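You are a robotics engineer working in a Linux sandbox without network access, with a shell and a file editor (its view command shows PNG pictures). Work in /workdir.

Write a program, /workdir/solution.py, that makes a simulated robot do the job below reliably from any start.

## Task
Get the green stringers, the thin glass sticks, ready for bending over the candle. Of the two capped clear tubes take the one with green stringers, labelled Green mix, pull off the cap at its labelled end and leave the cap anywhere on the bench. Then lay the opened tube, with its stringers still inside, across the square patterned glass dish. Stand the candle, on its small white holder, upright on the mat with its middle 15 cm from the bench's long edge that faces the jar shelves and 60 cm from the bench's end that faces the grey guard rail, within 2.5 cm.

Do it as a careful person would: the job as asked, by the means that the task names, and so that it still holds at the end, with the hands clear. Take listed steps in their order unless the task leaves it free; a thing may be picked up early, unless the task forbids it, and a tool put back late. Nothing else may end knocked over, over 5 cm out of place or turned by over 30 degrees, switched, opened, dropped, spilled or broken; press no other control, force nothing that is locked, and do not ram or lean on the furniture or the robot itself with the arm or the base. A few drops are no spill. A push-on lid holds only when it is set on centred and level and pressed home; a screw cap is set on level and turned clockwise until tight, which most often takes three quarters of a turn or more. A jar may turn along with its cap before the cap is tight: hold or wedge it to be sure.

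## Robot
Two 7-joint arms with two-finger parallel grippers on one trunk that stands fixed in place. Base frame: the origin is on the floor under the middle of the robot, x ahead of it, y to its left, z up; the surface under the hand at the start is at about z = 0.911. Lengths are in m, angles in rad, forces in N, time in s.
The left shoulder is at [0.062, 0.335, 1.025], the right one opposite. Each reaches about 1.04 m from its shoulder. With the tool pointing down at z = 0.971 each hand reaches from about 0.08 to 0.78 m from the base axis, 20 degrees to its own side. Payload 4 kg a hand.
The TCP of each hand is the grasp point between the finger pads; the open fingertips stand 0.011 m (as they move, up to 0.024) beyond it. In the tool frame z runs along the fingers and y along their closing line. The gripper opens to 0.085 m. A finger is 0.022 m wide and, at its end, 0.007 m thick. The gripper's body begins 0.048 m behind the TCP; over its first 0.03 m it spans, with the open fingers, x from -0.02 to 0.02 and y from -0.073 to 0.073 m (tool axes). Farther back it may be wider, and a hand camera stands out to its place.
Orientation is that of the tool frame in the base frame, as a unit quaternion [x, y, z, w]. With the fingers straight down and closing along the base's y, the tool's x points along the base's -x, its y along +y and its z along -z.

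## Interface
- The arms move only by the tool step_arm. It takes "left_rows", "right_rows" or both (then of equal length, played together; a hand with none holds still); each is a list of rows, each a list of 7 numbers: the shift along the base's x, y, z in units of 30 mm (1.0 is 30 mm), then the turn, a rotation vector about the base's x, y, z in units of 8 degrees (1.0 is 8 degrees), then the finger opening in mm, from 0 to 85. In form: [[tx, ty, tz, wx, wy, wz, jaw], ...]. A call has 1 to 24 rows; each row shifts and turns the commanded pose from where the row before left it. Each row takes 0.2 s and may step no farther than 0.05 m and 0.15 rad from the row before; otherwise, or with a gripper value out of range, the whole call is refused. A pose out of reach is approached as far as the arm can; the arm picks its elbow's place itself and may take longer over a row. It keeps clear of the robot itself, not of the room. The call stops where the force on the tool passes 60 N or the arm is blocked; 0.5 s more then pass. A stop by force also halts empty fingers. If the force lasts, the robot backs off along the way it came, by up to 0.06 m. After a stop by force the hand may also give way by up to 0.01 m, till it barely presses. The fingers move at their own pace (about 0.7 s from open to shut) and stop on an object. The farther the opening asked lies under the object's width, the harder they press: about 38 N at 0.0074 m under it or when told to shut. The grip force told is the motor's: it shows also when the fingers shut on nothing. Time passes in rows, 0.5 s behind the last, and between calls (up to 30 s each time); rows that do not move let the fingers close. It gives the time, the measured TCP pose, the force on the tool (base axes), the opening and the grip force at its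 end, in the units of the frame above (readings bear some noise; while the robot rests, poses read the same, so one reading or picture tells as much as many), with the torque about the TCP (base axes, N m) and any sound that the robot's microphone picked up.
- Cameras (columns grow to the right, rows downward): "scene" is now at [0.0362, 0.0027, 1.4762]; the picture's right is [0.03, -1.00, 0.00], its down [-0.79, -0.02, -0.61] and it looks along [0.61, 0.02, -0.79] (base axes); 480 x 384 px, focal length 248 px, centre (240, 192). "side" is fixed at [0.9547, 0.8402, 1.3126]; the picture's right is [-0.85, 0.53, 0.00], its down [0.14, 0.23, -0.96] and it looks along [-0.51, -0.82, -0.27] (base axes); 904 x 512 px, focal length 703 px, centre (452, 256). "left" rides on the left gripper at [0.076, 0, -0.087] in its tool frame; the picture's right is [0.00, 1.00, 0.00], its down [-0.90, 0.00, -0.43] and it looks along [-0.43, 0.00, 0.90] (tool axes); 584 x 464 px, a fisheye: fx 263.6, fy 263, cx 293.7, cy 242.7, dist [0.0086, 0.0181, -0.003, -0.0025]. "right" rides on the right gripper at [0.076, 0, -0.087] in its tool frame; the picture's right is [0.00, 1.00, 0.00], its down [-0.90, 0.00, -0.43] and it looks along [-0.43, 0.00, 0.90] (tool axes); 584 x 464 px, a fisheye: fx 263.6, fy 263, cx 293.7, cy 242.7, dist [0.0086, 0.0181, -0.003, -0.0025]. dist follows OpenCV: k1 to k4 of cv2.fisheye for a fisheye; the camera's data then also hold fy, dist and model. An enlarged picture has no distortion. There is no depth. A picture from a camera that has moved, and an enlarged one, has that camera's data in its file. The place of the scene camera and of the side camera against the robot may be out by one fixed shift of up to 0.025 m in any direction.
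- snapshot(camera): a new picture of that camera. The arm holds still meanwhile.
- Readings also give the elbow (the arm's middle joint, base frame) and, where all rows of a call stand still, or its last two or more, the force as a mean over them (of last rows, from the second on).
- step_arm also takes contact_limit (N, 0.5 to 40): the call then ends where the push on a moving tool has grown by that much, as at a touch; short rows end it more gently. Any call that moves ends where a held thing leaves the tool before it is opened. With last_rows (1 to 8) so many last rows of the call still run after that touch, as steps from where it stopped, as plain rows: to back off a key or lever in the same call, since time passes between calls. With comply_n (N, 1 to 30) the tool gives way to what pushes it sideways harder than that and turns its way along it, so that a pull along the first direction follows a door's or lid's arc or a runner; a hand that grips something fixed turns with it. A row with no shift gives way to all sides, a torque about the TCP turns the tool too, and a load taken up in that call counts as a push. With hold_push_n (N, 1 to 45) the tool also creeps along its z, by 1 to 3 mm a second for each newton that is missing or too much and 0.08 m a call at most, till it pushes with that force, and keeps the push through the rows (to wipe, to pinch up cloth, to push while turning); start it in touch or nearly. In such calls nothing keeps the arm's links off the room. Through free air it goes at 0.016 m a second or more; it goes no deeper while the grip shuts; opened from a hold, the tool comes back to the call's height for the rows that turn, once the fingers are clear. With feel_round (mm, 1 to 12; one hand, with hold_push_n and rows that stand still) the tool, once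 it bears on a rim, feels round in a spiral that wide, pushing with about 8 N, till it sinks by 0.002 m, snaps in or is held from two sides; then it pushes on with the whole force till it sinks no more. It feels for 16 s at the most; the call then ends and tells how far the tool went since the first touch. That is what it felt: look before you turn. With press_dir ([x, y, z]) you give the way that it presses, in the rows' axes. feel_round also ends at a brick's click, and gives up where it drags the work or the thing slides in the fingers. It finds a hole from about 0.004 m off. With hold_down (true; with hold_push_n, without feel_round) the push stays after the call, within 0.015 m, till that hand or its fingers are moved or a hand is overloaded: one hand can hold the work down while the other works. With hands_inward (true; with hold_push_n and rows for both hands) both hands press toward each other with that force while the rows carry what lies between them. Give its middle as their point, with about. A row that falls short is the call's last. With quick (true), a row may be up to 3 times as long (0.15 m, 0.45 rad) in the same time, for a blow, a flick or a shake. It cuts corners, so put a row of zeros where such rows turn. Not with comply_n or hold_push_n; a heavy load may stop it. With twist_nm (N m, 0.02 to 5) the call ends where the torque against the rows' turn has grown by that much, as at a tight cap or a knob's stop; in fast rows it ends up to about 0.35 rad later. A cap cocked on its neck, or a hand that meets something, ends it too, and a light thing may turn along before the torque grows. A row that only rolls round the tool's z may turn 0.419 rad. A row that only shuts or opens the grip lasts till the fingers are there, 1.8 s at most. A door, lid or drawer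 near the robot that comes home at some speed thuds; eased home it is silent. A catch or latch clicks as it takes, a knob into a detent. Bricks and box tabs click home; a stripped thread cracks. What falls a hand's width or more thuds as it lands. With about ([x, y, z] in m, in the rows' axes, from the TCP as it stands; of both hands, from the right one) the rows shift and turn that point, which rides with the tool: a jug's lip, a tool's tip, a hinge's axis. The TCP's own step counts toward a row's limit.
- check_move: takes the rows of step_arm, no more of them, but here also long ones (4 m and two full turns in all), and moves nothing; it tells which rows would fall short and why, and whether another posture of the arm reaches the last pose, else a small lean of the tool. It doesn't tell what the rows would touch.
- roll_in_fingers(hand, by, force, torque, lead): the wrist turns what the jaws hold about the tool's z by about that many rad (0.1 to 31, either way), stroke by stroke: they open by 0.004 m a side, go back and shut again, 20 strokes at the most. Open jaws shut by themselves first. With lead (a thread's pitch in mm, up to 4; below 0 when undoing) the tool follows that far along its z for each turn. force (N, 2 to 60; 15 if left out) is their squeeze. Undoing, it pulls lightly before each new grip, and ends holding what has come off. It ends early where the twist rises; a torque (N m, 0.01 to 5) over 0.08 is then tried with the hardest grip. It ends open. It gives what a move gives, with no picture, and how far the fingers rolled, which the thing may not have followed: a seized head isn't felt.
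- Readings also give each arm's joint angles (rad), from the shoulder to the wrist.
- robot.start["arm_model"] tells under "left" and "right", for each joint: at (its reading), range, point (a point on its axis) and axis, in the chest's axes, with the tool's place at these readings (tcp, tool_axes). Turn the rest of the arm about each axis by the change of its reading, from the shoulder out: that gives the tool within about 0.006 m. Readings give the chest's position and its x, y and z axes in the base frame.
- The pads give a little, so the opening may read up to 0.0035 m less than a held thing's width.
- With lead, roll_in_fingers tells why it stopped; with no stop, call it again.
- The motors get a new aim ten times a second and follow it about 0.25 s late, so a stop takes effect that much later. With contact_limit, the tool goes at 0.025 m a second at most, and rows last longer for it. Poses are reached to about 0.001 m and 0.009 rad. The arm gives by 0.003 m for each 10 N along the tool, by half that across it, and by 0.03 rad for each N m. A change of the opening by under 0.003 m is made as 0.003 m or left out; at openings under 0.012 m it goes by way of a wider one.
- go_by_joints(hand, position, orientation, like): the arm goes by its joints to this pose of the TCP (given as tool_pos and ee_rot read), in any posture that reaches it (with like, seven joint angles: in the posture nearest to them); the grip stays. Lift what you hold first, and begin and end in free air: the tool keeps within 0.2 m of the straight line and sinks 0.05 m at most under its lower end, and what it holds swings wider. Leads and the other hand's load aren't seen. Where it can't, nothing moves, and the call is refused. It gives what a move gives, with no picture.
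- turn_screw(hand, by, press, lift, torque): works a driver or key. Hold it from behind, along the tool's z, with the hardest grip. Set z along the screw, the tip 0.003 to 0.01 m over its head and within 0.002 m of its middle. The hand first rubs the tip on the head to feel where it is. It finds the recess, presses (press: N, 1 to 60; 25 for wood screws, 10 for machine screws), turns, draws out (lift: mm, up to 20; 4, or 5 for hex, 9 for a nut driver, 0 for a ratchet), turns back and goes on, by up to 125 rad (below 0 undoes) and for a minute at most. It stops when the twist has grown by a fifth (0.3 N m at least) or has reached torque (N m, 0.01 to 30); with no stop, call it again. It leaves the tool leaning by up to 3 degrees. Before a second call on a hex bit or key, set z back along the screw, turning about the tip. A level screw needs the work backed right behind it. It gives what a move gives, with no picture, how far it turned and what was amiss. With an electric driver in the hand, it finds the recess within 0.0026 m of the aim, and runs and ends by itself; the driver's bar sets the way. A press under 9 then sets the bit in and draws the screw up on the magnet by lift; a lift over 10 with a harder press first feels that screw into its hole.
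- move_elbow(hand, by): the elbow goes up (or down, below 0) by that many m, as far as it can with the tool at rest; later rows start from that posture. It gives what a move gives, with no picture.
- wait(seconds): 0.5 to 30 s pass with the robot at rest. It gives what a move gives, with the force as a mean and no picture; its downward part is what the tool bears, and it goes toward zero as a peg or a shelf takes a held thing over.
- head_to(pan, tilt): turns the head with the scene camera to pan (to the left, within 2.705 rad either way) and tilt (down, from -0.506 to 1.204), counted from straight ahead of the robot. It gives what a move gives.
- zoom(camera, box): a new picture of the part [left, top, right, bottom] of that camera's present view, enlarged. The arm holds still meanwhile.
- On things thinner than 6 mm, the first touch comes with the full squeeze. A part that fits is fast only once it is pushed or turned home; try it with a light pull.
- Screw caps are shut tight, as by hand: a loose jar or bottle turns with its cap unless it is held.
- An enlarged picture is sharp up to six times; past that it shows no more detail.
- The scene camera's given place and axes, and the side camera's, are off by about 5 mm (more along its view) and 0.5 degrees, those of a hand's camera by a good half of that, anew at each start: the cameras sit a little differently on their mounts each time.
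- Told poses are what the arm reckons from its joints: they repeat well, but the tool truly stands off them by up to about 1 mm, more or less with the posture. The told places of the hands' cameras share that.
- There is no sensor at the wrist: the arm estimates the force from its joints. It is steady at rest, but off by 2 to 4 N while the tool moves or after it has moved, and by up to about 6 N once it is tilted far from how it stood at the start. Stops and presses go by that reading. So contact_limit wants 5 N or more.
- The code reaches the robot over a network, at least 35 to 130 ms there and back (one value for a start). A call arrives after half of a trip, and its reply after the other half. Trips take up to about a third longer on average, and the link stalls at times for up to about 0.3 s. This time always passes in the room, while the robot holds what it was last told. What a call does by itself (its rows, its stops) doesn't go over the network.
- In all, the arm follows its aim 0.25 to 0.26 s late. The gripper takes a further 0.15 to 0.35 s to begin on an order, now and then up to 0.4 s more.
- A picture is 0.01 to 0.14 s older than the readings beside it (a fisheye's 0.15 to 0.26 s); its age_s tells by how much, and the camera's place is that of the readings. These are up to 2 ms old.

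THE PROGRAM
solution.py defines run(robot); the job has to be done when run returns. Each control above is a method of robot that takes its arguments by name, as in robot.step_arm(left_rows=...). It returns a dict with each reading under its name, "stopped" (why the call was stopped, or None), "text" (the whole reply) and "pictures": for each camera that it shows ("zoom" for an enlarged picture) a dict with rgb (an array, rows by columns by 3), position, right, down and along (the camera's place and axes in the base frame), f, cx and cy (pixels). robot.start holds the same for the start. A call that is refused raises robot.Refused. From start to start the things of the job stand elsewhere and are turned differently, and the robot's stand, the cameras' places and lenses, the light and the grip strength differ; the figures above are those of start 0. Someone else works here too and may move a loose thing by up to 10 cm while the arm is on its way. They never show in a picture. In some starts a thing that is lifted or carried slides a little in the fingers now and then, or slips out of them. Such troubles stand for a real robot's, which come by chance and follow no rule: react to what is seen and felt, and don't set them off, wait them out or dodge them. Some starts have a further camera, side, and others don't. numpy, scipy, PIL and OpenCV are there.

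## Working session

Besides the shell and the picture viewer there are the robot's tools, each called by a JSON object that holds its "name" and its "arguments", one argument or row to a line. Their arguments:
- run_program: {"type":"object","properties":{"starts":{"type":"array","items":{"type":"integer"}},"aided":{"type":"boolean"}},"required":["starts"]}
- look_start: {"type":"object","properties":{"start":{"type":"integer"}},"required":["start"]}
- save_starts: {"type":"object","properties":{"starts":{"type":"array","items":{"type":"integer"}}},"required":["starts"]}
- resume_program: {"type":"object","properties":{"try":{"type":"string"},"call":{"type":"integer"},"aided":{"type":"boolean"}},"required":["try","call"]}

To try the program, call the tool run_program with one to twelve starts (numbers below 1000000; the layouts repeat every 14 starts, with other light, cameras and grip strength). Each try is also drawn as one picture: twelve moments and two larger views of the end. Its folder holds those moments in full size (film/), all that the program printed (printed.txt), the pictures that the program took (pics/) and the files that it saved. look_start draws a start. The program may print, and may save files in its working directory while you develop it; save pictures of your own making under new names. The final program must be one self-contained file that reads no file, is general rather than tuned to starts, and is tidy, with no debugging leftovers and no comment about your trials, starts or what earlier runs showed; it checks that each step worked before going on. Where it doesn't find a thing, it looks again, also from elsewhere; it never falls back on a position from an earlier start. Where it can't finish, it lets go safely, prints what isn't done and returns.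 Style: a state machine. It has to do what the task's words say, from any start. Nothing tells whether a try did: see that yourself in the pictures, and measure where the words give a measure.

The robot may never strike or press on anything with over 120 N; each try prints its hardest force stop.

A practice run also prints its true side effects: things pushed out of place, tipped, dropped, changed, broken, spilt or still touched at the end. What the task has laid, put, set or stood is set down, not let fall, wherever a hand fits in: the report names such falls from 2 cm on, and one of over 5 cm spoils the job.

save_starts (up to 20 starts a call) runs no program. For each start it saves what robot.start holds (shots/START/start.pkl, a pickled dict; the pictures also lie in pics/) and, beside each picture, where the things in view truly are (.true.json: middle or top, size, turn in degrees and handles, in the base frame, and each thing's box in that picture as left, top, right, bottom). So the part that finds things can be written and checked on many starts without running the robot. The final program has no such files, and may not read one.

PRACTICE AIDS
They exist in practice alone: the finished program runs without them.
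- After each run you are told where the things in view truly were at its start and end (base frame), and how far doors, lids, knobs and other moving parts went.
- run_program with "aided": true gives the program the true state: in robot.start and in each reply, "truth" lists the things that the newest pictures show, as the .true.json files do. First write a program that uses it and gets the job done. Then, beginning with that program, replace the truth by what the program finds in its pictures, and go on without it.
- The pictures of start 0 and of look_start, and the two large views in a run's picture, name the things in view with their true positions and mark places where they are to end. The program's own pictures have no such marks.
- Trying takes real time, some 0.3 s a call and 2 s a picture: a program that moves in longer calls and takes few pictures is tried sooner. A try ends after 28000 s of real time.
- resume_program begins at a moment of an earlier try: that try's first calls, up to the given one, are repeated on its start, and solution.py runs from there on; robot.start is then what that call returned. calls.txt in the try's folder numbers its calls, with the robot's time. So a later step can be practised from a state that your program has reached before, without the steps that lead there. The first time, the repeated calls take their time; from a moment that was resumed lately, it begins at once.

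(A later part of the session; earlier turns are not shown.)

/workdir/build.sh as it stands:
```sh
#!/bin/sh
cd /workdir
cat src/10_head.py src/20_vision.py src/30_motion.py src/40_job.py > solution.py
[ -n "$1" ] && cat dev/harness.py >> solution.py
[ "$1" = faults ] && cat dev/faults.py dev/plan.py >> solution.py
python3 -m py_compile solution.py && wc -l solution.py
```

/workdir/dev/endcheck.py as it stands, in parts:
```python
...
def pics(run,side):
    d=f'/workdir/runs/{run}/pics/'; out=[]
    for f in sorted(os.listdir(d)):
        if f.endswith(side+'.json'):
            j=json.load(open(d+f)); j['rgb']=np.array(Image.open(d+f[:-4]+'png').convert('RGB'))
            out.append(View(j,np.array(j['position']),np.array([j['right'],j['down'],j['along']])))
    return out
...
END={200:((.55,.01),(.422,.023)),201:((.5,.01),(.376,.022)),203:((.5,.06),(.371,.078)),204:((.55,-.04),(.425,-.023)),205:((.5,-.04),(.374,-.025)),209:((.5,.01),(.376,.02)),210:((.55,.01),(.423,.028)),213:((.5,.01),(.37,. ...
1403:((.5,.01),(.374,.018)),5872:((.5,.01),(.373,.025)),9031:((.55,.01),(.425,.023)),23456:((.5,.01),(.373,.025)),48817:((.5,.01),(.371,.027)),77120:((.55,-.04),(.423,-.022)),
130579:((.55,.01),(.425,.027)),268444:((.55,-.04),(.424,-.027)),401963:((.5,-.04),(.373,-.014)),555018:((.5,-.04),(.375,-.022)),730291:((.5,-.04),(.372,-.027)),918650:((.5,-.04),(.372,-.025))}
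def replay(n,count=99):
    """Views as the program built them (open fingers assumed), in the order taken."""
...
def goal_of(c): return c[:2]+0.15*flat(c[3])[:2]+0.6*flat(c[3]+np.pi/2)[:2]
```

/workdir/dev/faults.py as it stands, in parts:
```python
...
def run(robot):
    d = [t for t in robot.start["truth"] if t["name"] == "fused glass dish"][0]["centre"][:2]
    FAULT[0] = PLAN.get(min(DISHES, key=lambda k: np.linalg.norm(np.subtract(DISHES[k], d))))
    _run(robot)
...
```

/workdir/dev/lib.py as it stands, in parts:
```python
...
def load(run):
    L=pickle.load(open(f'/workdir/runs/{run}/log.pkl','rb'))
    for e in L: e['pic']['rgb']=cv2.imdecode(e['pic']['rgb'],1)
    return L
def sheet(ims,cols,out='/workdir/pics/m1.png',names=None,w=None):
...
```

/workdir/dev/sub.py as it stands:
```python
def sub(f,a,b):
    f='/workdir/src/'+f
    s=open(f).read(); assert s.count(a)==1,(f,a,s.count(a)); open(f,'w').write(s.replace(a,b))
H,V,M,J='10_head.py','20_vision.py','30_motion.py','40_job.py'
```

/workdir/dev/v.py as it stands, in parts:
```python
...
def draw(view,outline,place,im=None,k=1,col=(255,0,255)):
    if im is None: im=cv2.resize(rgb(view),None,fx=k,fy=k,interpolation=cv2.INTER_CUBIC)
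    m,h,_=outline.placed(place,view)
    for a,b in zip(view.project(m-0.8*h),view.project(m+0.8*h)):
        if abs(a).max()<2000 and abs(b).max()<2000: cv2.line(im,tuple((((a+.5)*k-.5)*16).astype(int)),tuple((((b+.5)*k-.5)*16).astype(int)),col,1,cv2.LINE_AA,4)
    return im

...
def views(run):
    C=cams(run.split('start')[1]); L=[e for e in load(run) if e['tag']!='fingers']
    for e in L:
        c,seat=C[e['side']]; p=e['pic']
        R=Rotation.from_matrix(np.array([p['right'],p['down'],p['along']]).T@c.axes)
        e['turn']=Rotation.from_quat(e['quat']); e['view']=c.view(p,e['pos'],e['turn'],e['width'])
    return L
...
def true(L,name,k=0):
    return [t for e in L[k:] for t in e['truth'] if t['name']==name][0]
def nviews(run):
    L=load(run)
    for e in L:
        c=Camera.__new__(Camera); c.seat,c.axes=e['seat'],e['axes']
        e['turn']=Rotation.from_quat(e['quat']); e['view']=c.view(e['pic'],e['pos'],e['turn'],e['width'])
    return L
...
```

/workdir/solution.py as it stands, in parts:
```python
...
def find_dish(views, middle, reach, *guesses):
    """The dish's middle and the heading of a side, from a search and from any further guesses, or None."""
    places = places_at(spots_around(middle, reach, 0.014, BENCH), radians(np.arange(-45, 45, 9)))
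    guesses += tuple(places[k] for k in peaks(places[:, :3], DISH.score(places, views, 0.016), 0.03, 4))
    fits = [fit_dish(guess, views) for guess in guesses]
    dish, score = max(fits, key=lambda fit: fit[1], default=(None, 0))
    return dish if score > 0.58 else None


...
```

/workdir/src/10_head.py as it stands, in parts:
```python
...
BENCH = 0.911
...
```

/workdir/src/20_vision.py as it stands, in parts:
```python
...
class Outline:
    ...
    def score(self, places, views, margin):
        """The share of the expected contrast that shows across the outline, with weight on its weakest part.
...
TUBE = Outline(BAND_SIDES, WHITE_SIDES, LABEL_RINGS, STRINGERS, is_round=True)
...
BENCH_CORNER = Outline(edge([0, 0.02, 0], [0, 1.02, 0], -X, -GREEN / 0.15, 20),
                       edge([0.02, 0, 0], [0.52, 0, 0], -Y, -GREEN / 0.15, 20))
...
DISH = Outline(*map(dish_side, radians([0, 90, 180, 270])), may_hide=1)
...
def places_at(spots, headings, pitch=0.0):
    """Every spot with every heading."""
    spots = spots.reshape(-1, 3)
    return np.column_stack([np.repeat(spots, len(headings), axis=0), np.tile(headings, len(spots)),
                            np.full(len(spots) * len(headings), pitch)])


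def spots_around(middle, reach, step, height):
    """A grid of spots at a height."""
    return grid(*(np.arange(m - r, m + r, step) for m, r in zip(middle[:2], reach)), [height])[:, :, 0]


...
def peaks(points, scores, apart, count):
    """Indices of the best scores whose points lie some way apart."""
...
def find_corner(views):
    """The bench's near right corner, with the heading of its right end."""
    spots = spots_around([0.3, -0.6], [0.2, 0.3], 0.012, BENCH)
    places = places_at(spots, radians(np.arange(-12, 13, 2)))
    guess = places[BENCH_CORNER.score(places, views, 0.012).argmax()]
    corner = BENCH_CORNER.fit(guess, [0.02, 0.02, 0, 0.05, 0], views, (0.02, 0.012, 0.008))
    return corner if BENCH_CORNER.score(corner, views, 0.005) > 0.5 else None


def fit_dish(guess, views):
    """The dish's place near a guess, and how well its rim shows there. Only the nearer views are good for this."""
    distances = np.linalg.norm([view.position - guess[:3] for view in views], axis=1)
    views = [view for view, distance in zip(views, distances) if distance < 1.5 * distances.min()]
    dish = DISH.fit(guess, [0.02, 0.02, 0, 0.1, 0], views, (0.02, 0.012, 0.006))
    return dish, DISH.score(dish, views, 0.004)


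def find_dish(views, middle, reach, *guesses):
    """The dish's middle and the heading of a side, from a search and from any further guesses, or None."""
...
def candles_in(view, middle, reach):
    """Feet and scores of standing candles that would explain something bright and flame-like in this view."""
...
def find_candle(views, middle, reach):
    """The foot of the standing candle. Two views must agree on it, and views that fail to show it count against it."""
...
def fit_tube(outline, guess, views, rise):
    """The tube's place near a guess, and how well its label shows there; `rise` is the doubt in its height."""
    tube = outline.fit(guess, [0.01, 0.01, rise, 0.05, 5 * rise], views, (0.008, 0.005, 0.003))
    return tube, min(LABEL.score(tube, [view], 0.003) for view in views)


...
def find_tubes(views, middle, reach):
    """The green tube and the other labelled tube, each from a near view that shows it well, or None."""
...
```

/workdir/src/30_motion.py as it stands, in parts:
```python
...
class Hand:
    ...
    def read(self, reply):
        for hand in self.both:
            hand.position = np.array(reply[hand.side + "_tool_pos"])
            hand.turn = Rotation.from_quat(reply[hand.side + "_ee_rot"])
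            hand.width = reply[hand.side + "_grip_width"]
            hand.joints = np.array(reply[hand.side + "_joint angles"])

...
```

View /workdir/pics/m1.png

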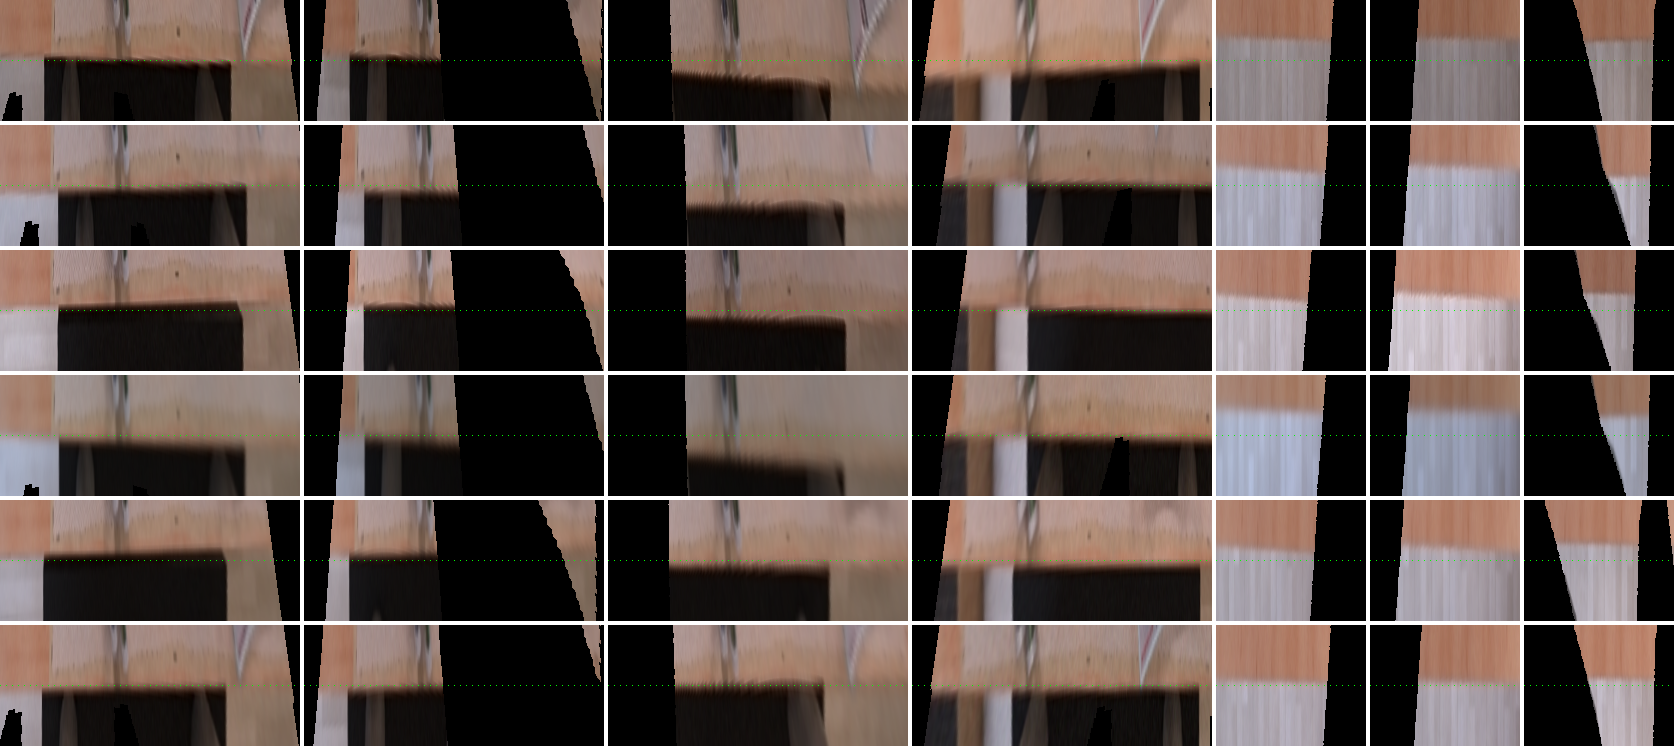

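```bash
cd /workdir && cat > /tmp/c6.py <<'EOF'
exec(open('/workdir/dev/endcheck.py').read())
np.set_printoptions(precision=2,suppress=True,linewidth=200,sign=' ')
m,r=np.array([.52,0]),np.array([.32,.62])
def sets():
    for n in END: yield n,replay(n,5)
    seen=set()
    for run in sorted(os.listdir('/workdir/runs')):
        n=run.split('start')[1]
        if run.startswith(('015','017','021','018')) and n not in seen:
            seen.add(n); yield n,[e['view'] for e in nviews(run)[:5]]
for n,V in sets():
    places = places_at(spots_around([0.3, -0.6], [0.2, 0.3], 0.012, BENCH), radians(np.arange(-12, 13, 2)))
    s=BENCH_CORNER.score(places, V, 0.012); guess=places[s.argmax()]
    fit=lambda g:BENCH_CORNER.fit(g, [0.02, 0.02, 0, 0.05, 0], V, (0.02, 0.012, 0.008))
    c=fit(guess); far=np.linalg.norm((places-c)[:,:2],axis=1)>0.04
    F=[fit(places[far][k]) for k in peaks(places[far][:,:3],s[far],0.04,4)]; F=[f for f in F if np.linalg.norm(goal_of(f)-goal_of(c))>0.015]
    M=(0.005,0.008,0.012)
    d=find_dish(V,m,r); cd=find_candle(V,m,r); t,o=find_tubes(V,m,r)
    cs=sorted([max([sc for f,sc in candles_in(v,m,r) if np.linalg.norm(f-cd)<0.014],default=0) for v in V])[::-1]
    print('%7s'%n,'corner',np.array([BENCH_CORNER.score(c,V,k) for k in M]),'false',np.array([max([BENCH_CORNER.score(f,V,k) for f in F],default=0) for k in M]),
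      'dish %.2f'%fit_dish(d,V)[1],'candle',np.array(cs[:4]),'tube %.2f'%max(fit_tube(TUBE,t,[v],0.004)[1] for v in V[:3]),'other',o is not None,flush=True)
EOF
time python3 /tmp/c6.py
```

```text
    200 corner [ 0.61  0.77  0.81] false [ 0.48  0.6   0.64] dish 0.94 candle [ 1.    0.99  0.95  0.9 ] tube 0.98 other True
    201 corner [ 0.71  0.77  0.75] false [ 0.46  0.58  0.59] dish 0.87 candle [ 1.    0.99  0.99  0.97] tube 1.00 other True
    203 corner [ 0.59  0.66  0.67] false [ 0.36  0.49  0.6 ] dish 0.88 candle [ 0.99  0.97  0.97  0.94] tube 0.92 other True
    204 corner [ 0.77  0.84  0.83] false [ 0.54  0.65  0.7 ] dish 0.76 candle [ 1.    1.    0.98  0.9 ] tube 0.99 other True
    205 corner [ 0.71  0.8   0.78] false [ 0.47  0.55  0.6 ] dish 0.84 candle [ 1.    0.99  0.98  0.95] tube 0.97 other True
    209 corner [ 0.72  0.8   0.79] false [ 0.43  0.54  0.6 ] dish 0.92 candle [ 1.    1.    1.    0.99] tube 1.00 other True
    210 corner [ 0.6   0.7   0.72] false [ 0.49  0.61  0.64] dish 0.83 candle [ 0.98  0.98  0.97  0.87] tube 1.00 other True
    213 corner [ 0.6   0.69  0.69] false [ 0.47  0.57  0.59] dish 0.60 candle [ 1.    1.    0.99  0.98] tube 1.00 other True
   1403 corner [ 0.68  0.76  0.75] false [ 0.45  0.57  0.6 ] dish 0.74 candle [ 1.    0.99  0.97  0.93] tube 0.97 other True
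   5872 corner [ 0.62  0.71  0.71] false [ 0.41  0.52  0.56] dish 0.87 candle [ 1.    1.    0.95  0.93] tube 0.99 other True
   9031 corner [ 0.8   0.85  0.81] false [ 0.57  0.66  0.67] dish 0.83 candle [ 1.    0.99  0.91  0.87] tube 0.97 other True
  23456 corner [ 0.81  0.83  0.78] false [ 0.48  0.59  0.57] dish 0.95 candle [ 1.    1.    0.99  0.97] tube 1.00 other True
  48817 corner [ 0.42  0.55  0.6 ] false [ 0.31  0.44  0.49] dish 0.94 candle [ 1.    1.    1.    0.99] tube 1.00 other True
  77120 corner [ 0.68  0.77  0.79] false [ 0.53  0.66  0.7 ] dish 0.81 candle [ 1.    0.98  0.98  0.89] tube 0.98 other True
 130579 corner [ 0.75  0.78  0.75] false [ 0.53  0.63  0.64] dish 0.88 candle [ 0.98  0.94  0.89  0.77] tube 0.99 other True
 268444 corner [ 0.56  0.7   0.76] false [ 0.45  0.59  0.65] dish 0.72 candle [ 1.   1.   1.   0.9] tube 1.00 other True
 401963 corner [ 0.67  0.69  0.7 ] false [ 0.47  0.53  0.55] dish 0.84 candle [ 1.  1.  1.  1.] tube 1.00 other True
 555018 corner [ 0.63  0.68  0.68] false [ 0.44  0.55  0.58] dish 0.82 candle [ 1.    1.    1.    0.84] tube 0.97 other True
 730291 corner [ 0.7   0.78  0.79] false [ 0.5   0.62  0.65] dish 0.78 candle [ 1.    0.97  0.96  0.96] tube 0.96 other True
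 918650 corner [ 0.69  0.78  0.74] false [ 0.49  0.57  0.63] dish 0.86 candle [ 1.    1.    1.    0.98] tube 1.00 other True
    102 corner [ 0.73  0.77  0.74] false [ 0.55  0.63  0.63] dish 0.93 candle [ 0.96  0.95  0.88  0.82] tube 1.00 other True
     11 corner [ 0.69  0.75  0.7 ] false [ 0.4   0.52  0.6 ] dish 0.90 candle [ 1.    0.99  0.99  0.92] tube 1.00 other True
    117 corner [ 0.7   0.79  0.76] false [ 0.51  0.59  0.63] dish 0.87 candle [ 1.    1.    0.99  0.99] tube 1.00 other True
     13 corner [ 0.72  0.78  0.77] false [ 0.43  0.52  0.6 ] dish 0.93 candle [ 0.99  0.98  0.98  0.95] tube 1.00 other True
     22 corner [ 0.75  0.81  0.81] false [ 0.54  0.67  0.68] dish 0.90 candle [ 1.    0.99  0.95  0.95] tube 0.95 other True
     29 corner [ 0.79  0.82  0.81] false [ 0.56  0.64  0.66] dish 0.87 candle [ 0.99  0.95  0.94  0.9 ] tube 0.98 other True
     23 corner [ 0.74  0.78  0.76] false [ 0.47  0.51  0.56] dish 0.90 candle [ 1.    0.99  0.98  0.97] tube 0.98 other True
     26 corner [ 0.64  0.7   0.71] false [ 0.47  0.57  0.57] dish 0.75 candle [ 1.    0.99  0.98  0.96] tube 0.99 other True
     30 corner [ 0.76  0.83  0.8 ] false [ 0.5   0.6   0.66] dish 0.89 candle [ 1.    1.    0.99  0.98] tube 0.96 other True
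     32 corner [ 0.76  0.83  0.81] false [ 0.54  0.63  0.65] dish 0.84 candle [ 0.98  0.96  0.89  0.86] tube 0.99 other True
     33 corner [ 0.53  0.69  0.71] false [ 0.44  0.54  0.57] dish 0.94 candle [ 1.    1.    0.99  0.82] tube 1.00 other True
     34 corner [ 0.69  0.74  0.72] false [ 0.45  0.55  0.54] dish 0.88 candle [ 1.    1.    0.96  0.96] tube 1.00 other True
     35 corner [ 0.69  0.72  0.72] false [ 0.47  0.53  0.57] dish 0.90 candle [ 1.    1.    0.98  0.94] tube 1.00 other True
      1 corner [ 0.76  0.8   0.8 ] false [ 0.54  0.62  0.65] dish 0.81 candle [ 0.99  0.93  0.89  0.86] tube 0.96 other True
      2 corner [ 0.74  0.78  0.72] false [ 0.53  0.56  0.61] dish 0.82 candle [ 1.    1.    0.98  0.82] tube 1.00 other True
      4 corner [ 0.78  0.84  0.82] false [ 0.55  0.67  0.67] dish 0.80 candle [ 1.    0.99  0.95  0.87] tube 0.98 other True
      5 corner [ 0.67  0.75  0.74] false [ 0.47  0.58  0.6 ] dish 0.83 candle [ 1.    0.99  0.97  0.96] tube 1.00 other True
      6 corner [ 0.57  0.61  0.62] false [ 0.41  0.49  0.54] dish 0.93 candle [ 1.    1.    0.96  0.95] tube 1.00 other True
      7 corner [ 0.65  0.72  0.68] false [ 0.46  0.58  0.56] dish 0.91 candle [ 1.    1.    0.98  0.96] tube 0.98 other True
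      9 corner [ 0.78  0.83  0.77] false [ 0.56  0.63  0.64] dish 0.96 candle [ 1.    1.    1.    0.96] tube 0.99 other True
real	4m2.047s
user	3m46.778s
sys	0m15.021s
```

```bash
cd /workdir && cat > /tmp/c7.py <<'EOF'
exec(open('/workdir/dev/endcheck.py').read())
np.set_printoptions(precision=2,suppress=True,linewidth=200,sign=' ')
m,r=np.array([.52,0]),np.array([.32,.62]); ims=[]
for n in (213,1403,268444,204,730291,200):
    A=replay(n)
    for name,V in (('first',A[:5]),('last',A[-5:])):
        d=find_dish(V,m,r); D=np.linalg.norm([v.position-d[:3] for v in V],axis=1); near=[v for v,x in zip(V,D) if x<1.5*D.min()]
        print(n,name,np.round(d[:2]*1000),D,'near',[v.side for v in near],'score',np.array([DISH.score(d,near,k) for k in (0.004,0.005,0.006,0.008)]),'each',np.array([DISH.score(d,[v],0.004) for v in near]),'alone',np.array([fit_dish(d,[v])[1] for v in near]))
        if n==213 and name=='first': ims=[draw(v,DISH,d) for v in near]
sheet(ims,3)
EOF
time python3 /tmp/c7.py
```

```text
213 first [ 372.  271.] [ 0.7   0.72  0.89  0.38  0.45] near ['left', 'left'] score [ 0.6   0.64  0.69  0.75] each [ 0.95  0.21] alone [ 0.99  0.65]Traceback (most recent call last):
  File "/tmp/c7.py", line 7, in <module>
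    d=find_dish(V,m,r); D=np.linalg.norm([v.position-d[:3] for v in V],axis=1); near=[v for v,x in zip(V,D) if x<1.5*D.min()]
                                                     ~^^^^
TypeError: 'NoneType' object is not subscriptable

real	0m4.608s
user	0m4.281s
sys	0m0.502s
```

View /workdir/pics/m1.png

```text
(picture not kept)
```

```bash
cd /workdir && cat > /tmp/e.py <<'EOF'
exec(open('/workdir/dev/sub.py').read())
sub(V, '''    """The dish's place near a guess, and how well its rim shows there. Only the nearer views are good for this."""''',
       '''    """The dish's place near a guess, and how well its rim shows there in the best of the nearer views."""''')
sub(V, "    return dish, DISH.score(dish, views, 0.004)\n", "    return dish, max(DISH.score(dish, [view], 0.004) for view in views)\n")
sub(V, "BENCH_CORNER.score(corner, views, 0.005) > 0.5", "BENCH_CORNER.score(corner, views, 0.012) > 0.45")
EOF
python3 /tmp/e.py && cat > /tmp/c8.py <<'EOF'
exec(open('/workdir/dev/endcheck.py').read())
np.set_printoptions(precision=2,suppress=True,linewidth=200,sign=' ')
m,r=np.array([.52,0]),np.array([.32,.62])
def sets():
    for n in END:
        A=replay(n); t=[t for t in json.load(open(f'/workdir/shots/{n}/pics/000_scene.true.json')) if t['name']=='fused glass dish'] if 0 else None
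        yield n,A[:5],A[-5:]
    seen=set()
    for run in sorted(os.listdir('/workdir/runs')):
        n=run.split('start')[1]
        if run.startswith(('015','017')) and n not in seen:
            seen.add(n); A=[e['view'] for e in nviews(run)]; yield n,A[:5],A[-5:]
for n,F,L in sets():
    out=[]
    for V in (F,L):
        places = places_at(spots_around(m, r, 0.014, BENCH), radians(np.arange(-45, 45, 9)))
        fits=[fit_dish(places[k],V) for k in peaks(places[:, :3], DISH.score(places, V, 0.016), 0.03, 4)]
        d,s=max(fits,key=lambda f:f[1]); false=max([q for f,q in fits if np.linalg.norm((f-d)[:2])>0.012],default=0)
        out.append('%s true %.2f false %.2f'%(np.round(d[:2]*1000),s,false))
    cd=find_candle(L,m,r); t,o=find_tubes(L,m,r)
    cs=sorted([max([sc for f,sc in candles_in(v,cd,np.array([.05,.05])) if np.linalg.norm(f-cd)<0.014],default=0) for v in L])[::-1]
    print('%7s'%n,*out,'| last: candle',np.array(cs[:4]),'tube',np.array(sorted([fit_tube(TUBE,t,[v],0.004)[1] for v in L])[::-1][:3]),flush=True)
EOF
time python3 /tmp/c8.py
```

```text
    200 [ 425.  285.] true 0.99 false 0.14 [ 425.  285.] true 0.99 false 0.29 | last: candle [ 1.  1.  1.  1.] tube [ 0.98  0.82  0.74]
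    201 [ 481.  270.] true 0.99 false 0.16 [ 481.  270.] true 0.98 false 0.28 | last: candle [ 1.    1.    0.99  0.99] tube [ 0.99  0.77  0.69]
    203 [ 445.  378.] true 0.95 false 0.18 [ 445.  378.] true 0.96 false 0.25 | last: candle [ 1.    1.    0.96  0.93] tube [ 0.95  0.85  0.41]
    204 [ 500.  271.] true 0.95 false 0.24 [ 500.  271.] true 0.98 false 0.24 | last: candle [ 1.    1.    0.99  0.98] tube [ 0.98  0.75  0.64]
    205 [ 395.  222.] true 0.98 false 0.39 [ 395.  222.] true 0.99 false 0.13 | last: candle [ 1.    0.99  0.98  0.75] tube [ 0.9   0.85  0.69]
    209 [ 362.  264.] true 0.92 false 0.23 [ 362.  264.] true 0.95 false 0.28 | last: candle [ 1.    1.    0.86  0.61] tube [ 0.77  0.73  0.61]
    210 [ 447.  268.] true 0.98 false 0.22 [ 447.  268.] true 0.97 false 0.24 | last: candle [ 1.    1.    0.99  0.98] tube [ 0.97  0.78  0.32]
    213 [ 372.  271.] true 0.95 false 0.23 [ 372.  271.] true 0.95 false 0.22 | last: candle [ 1.    1.    1.    0.97] tube [ 0.97  0.8   0.67]
   1403 [ 373.  276.] true 0.96 false 0.14 [ 373.  276.] true 0.98 false 0.28 | last: candle [ 1.    1.    1.    0.98] tube [ 0.91  0.78  0.64]
   5872 [ 439.  307.] true 0.97 false 0.24 [ 439.  307.] true 0.98 false 0.48 | last: candle [ 1.    0.99  0.99  0.97] tube [ 0.94  0.79  0.67]
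   9031 [ 476.  307.] true 0.95 false 0.11 [ 476.  307.] true 0.95 false 0.18 | last: candle [ 1.    1.    0.99  0.98] tube [ 0.94  0.81  0.52]
  23456 [ 440.  309.] true 0.98 false 0.55 [ 439.  309.] true 0.96 false 0.56 | last: candle [ 1.    1.    1.    0.99] tube [ 1.    0.89  0.74]
  48817 [ 361.  266.] true 0.94 false 0.24 [ 361.  266.] true 0.94 false 0.31 | last: candle [ 1.    0.99  0.87  0.75] tube [ 0.78  0.72  0.22]
  77120 [ 500.  272.] true 0.92 false 0.17 [ 500.  272.] true 0.96 false 0.13 | last: candle [ 1.    0.98  0.95  0.94] tube [ 0.82  0.24 -0.13]
 130579 [ 478.  304.] true 0.89 false 0.21 [ 478.  304.] true 0.94 false 0.08 | last: candle [ 0.99  0.98  0.97  0.97] tube [ 1.    0.8   0.54]
 268444 [ 501.  272.] true 0.87 false 0.24 [ 501.  272.] true 0.92 false 0.22 | last: candle [ 1.    1.    0.98  0.98] tube [ 0.84  0.83  0.07]
 401963 [ 397.  222.] true 0.98 false 0.21 [ 398.  222.] true 0.99 false 0.20 | last: candle [ 1.    1.    1.    0.79] tube [ 0.88  0.79  0.25]
 555018 [ 425.  181.] true 0.96 false 0.26 [ 425.  181.] true 0.95 false 0.18 | last: candle [ 1.  1.  1.  1.] tube [ 0.91  0.74  0.65]
 730291 [ 397.  222.] true 0.96 false 0.20 [ 397.  223.] true 0.98 false 0.20 | last: candle [ 1.    1.    1.    0.72] tube [ 0.84  0.73  0.65]
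 918650 [ 378.  261.] true 0.95 false 0.21 [ 379.  261.] true 0.97 false 0.23 | last: candle [ 1.  1.  1.  1.] tube [ 0.83  0.75  0.75]
    102 [ 425.  285.] true 0.98 false 0.23 [ 425.  284.] true 1.00 false 0.12 | last: candle [ 0.99  0.97  0.96  0.96] tube [ 0.98  0.81  0.77]
     11 [ 405.  253.] true 0.95 false 0.29 [ 405.  253.] true 0.98 false 0.21 | last: candle [ 1.    1.    0.99  0.98] tube [ 0.9   0.84  0.77]
    117 [ 477.  271.] true 0.89 false 0.19 [ 478.  271.] true 0.91 false 0.43 | last: candle [ 1.    1.    1.    0.96] tube [ 0.99  0.79  0.43]
     13 [ 362.  266.] true 0.98 false 0.19 [ 362.  266.] true 0.87 false 0.23 | last: candle [ 0.95  0.94  0.86  0.83] tube [ 0.72  0.68  0.58]
     22 [ 499.  272.] true 0.91 false 0.29 [ 499.  272.] true 0.95 false 0.21 | last: candle [ 0.99  0.99  0.98  0.97] tube [ 0.99  0.81  0.57]
     29 [ 478.  307.] true 0.97 false 0.17 [ 478.  307.] true 0.97 false 0.22 | last: candle [ 0  0  0  0] tube [ 0.99  0.87  0.58]
     23 [ 395.  223.] true 0.97 false 0.14 [ 395.  224.] true 0.99 false 0.16 | last: candle [ 1.    1.    0.99  0.77] tube [ 0.9   0.83  0.73]
     26 [ 379.  258.] true 0.91 false 0.20 [ 379.  258.] true 0.95 false 0.16 | last: candle [ 1.    1.    1.    0.98] tube [ 0.81  0.81  0.67]
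     30 [ 425.  182.] true 0.97 false 0.19 [ 425.  182.] true 0.98 false 0.21 | last: candle [ 1.    1.    0.99  0.96] tube [ 0.93  0.74  0.64]
     32 [ 426.  286.] true 0.95 false 0.16 [ 425.  286.] true 0.98 false 0.16 | last: candle [ 1.    1.    0.99  0.97] tube [ 0.98  0.81  0.74]
     33 [ 478.  269.] true 0.92 false 0.20 [ 478.  269.] true 0.92 false 0.25 | last: candle [ 1.    1.    1.    0.89] tube [ 1.    0.81  0.19]
     34 [ 438.  310.] true 0.99 false 0.50 [ 438.  309.] true 0.99 false 0.53 | last: candle [ 1.    1.    1.    0.96] tube [ 0.9   0.86  0.76]
     35 [ 445.  380.] true 0.93 false 0.18 [ 445.  380.] true 0.88 false 0.12 | last: candle [ 1.    0.97  0.96  0.94] tube [ 0.76  0.7   0.65]
real	3m23.716s
user	3m13.755s
sys	0m9.855s
```

```bash
cd /workdir && cat > /tmp/e.py <<'EOF'
exec(open('/workdir/dev/sub.py').read())
sub(V, "return dish if score > 0.58 else None", "return dish if score > 0.65 else None")
EOF
python3 /tmp/e.py && ./build.sh && diff /tmp/final_v1.py solution.py; awk 'length>120' solution.py; cp solution.py /tmp/final_v2.py; md5sum solution.py
```

```text
1021 solution.py
294c294
<     return corner if BENCH_CORNER.score(corner, views, 0.005) > 0.5 else None
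---
>     return corner if BENCH_CORNER.score(corner, views, 0.012) > 0.45 else None
298c298
<     """The dish's place near a guess, and how well its rim shows there. Only the nearer views are good for this."""
---
>     """The dish's place near a guess, and how well its rim shows there in the best of the nearer views."""
302c302
<     return dish, DISH.score(dish, views, 0.004)
---
>     return dish, max(DISH.score(dish, [view], 0.004) for view in views)
311c311
<     return dish if score > 0.58 else None
---
>     return dish if score > 0.65 else None
12a31188082fcf631b107ebe1dc65812  solution.py
```

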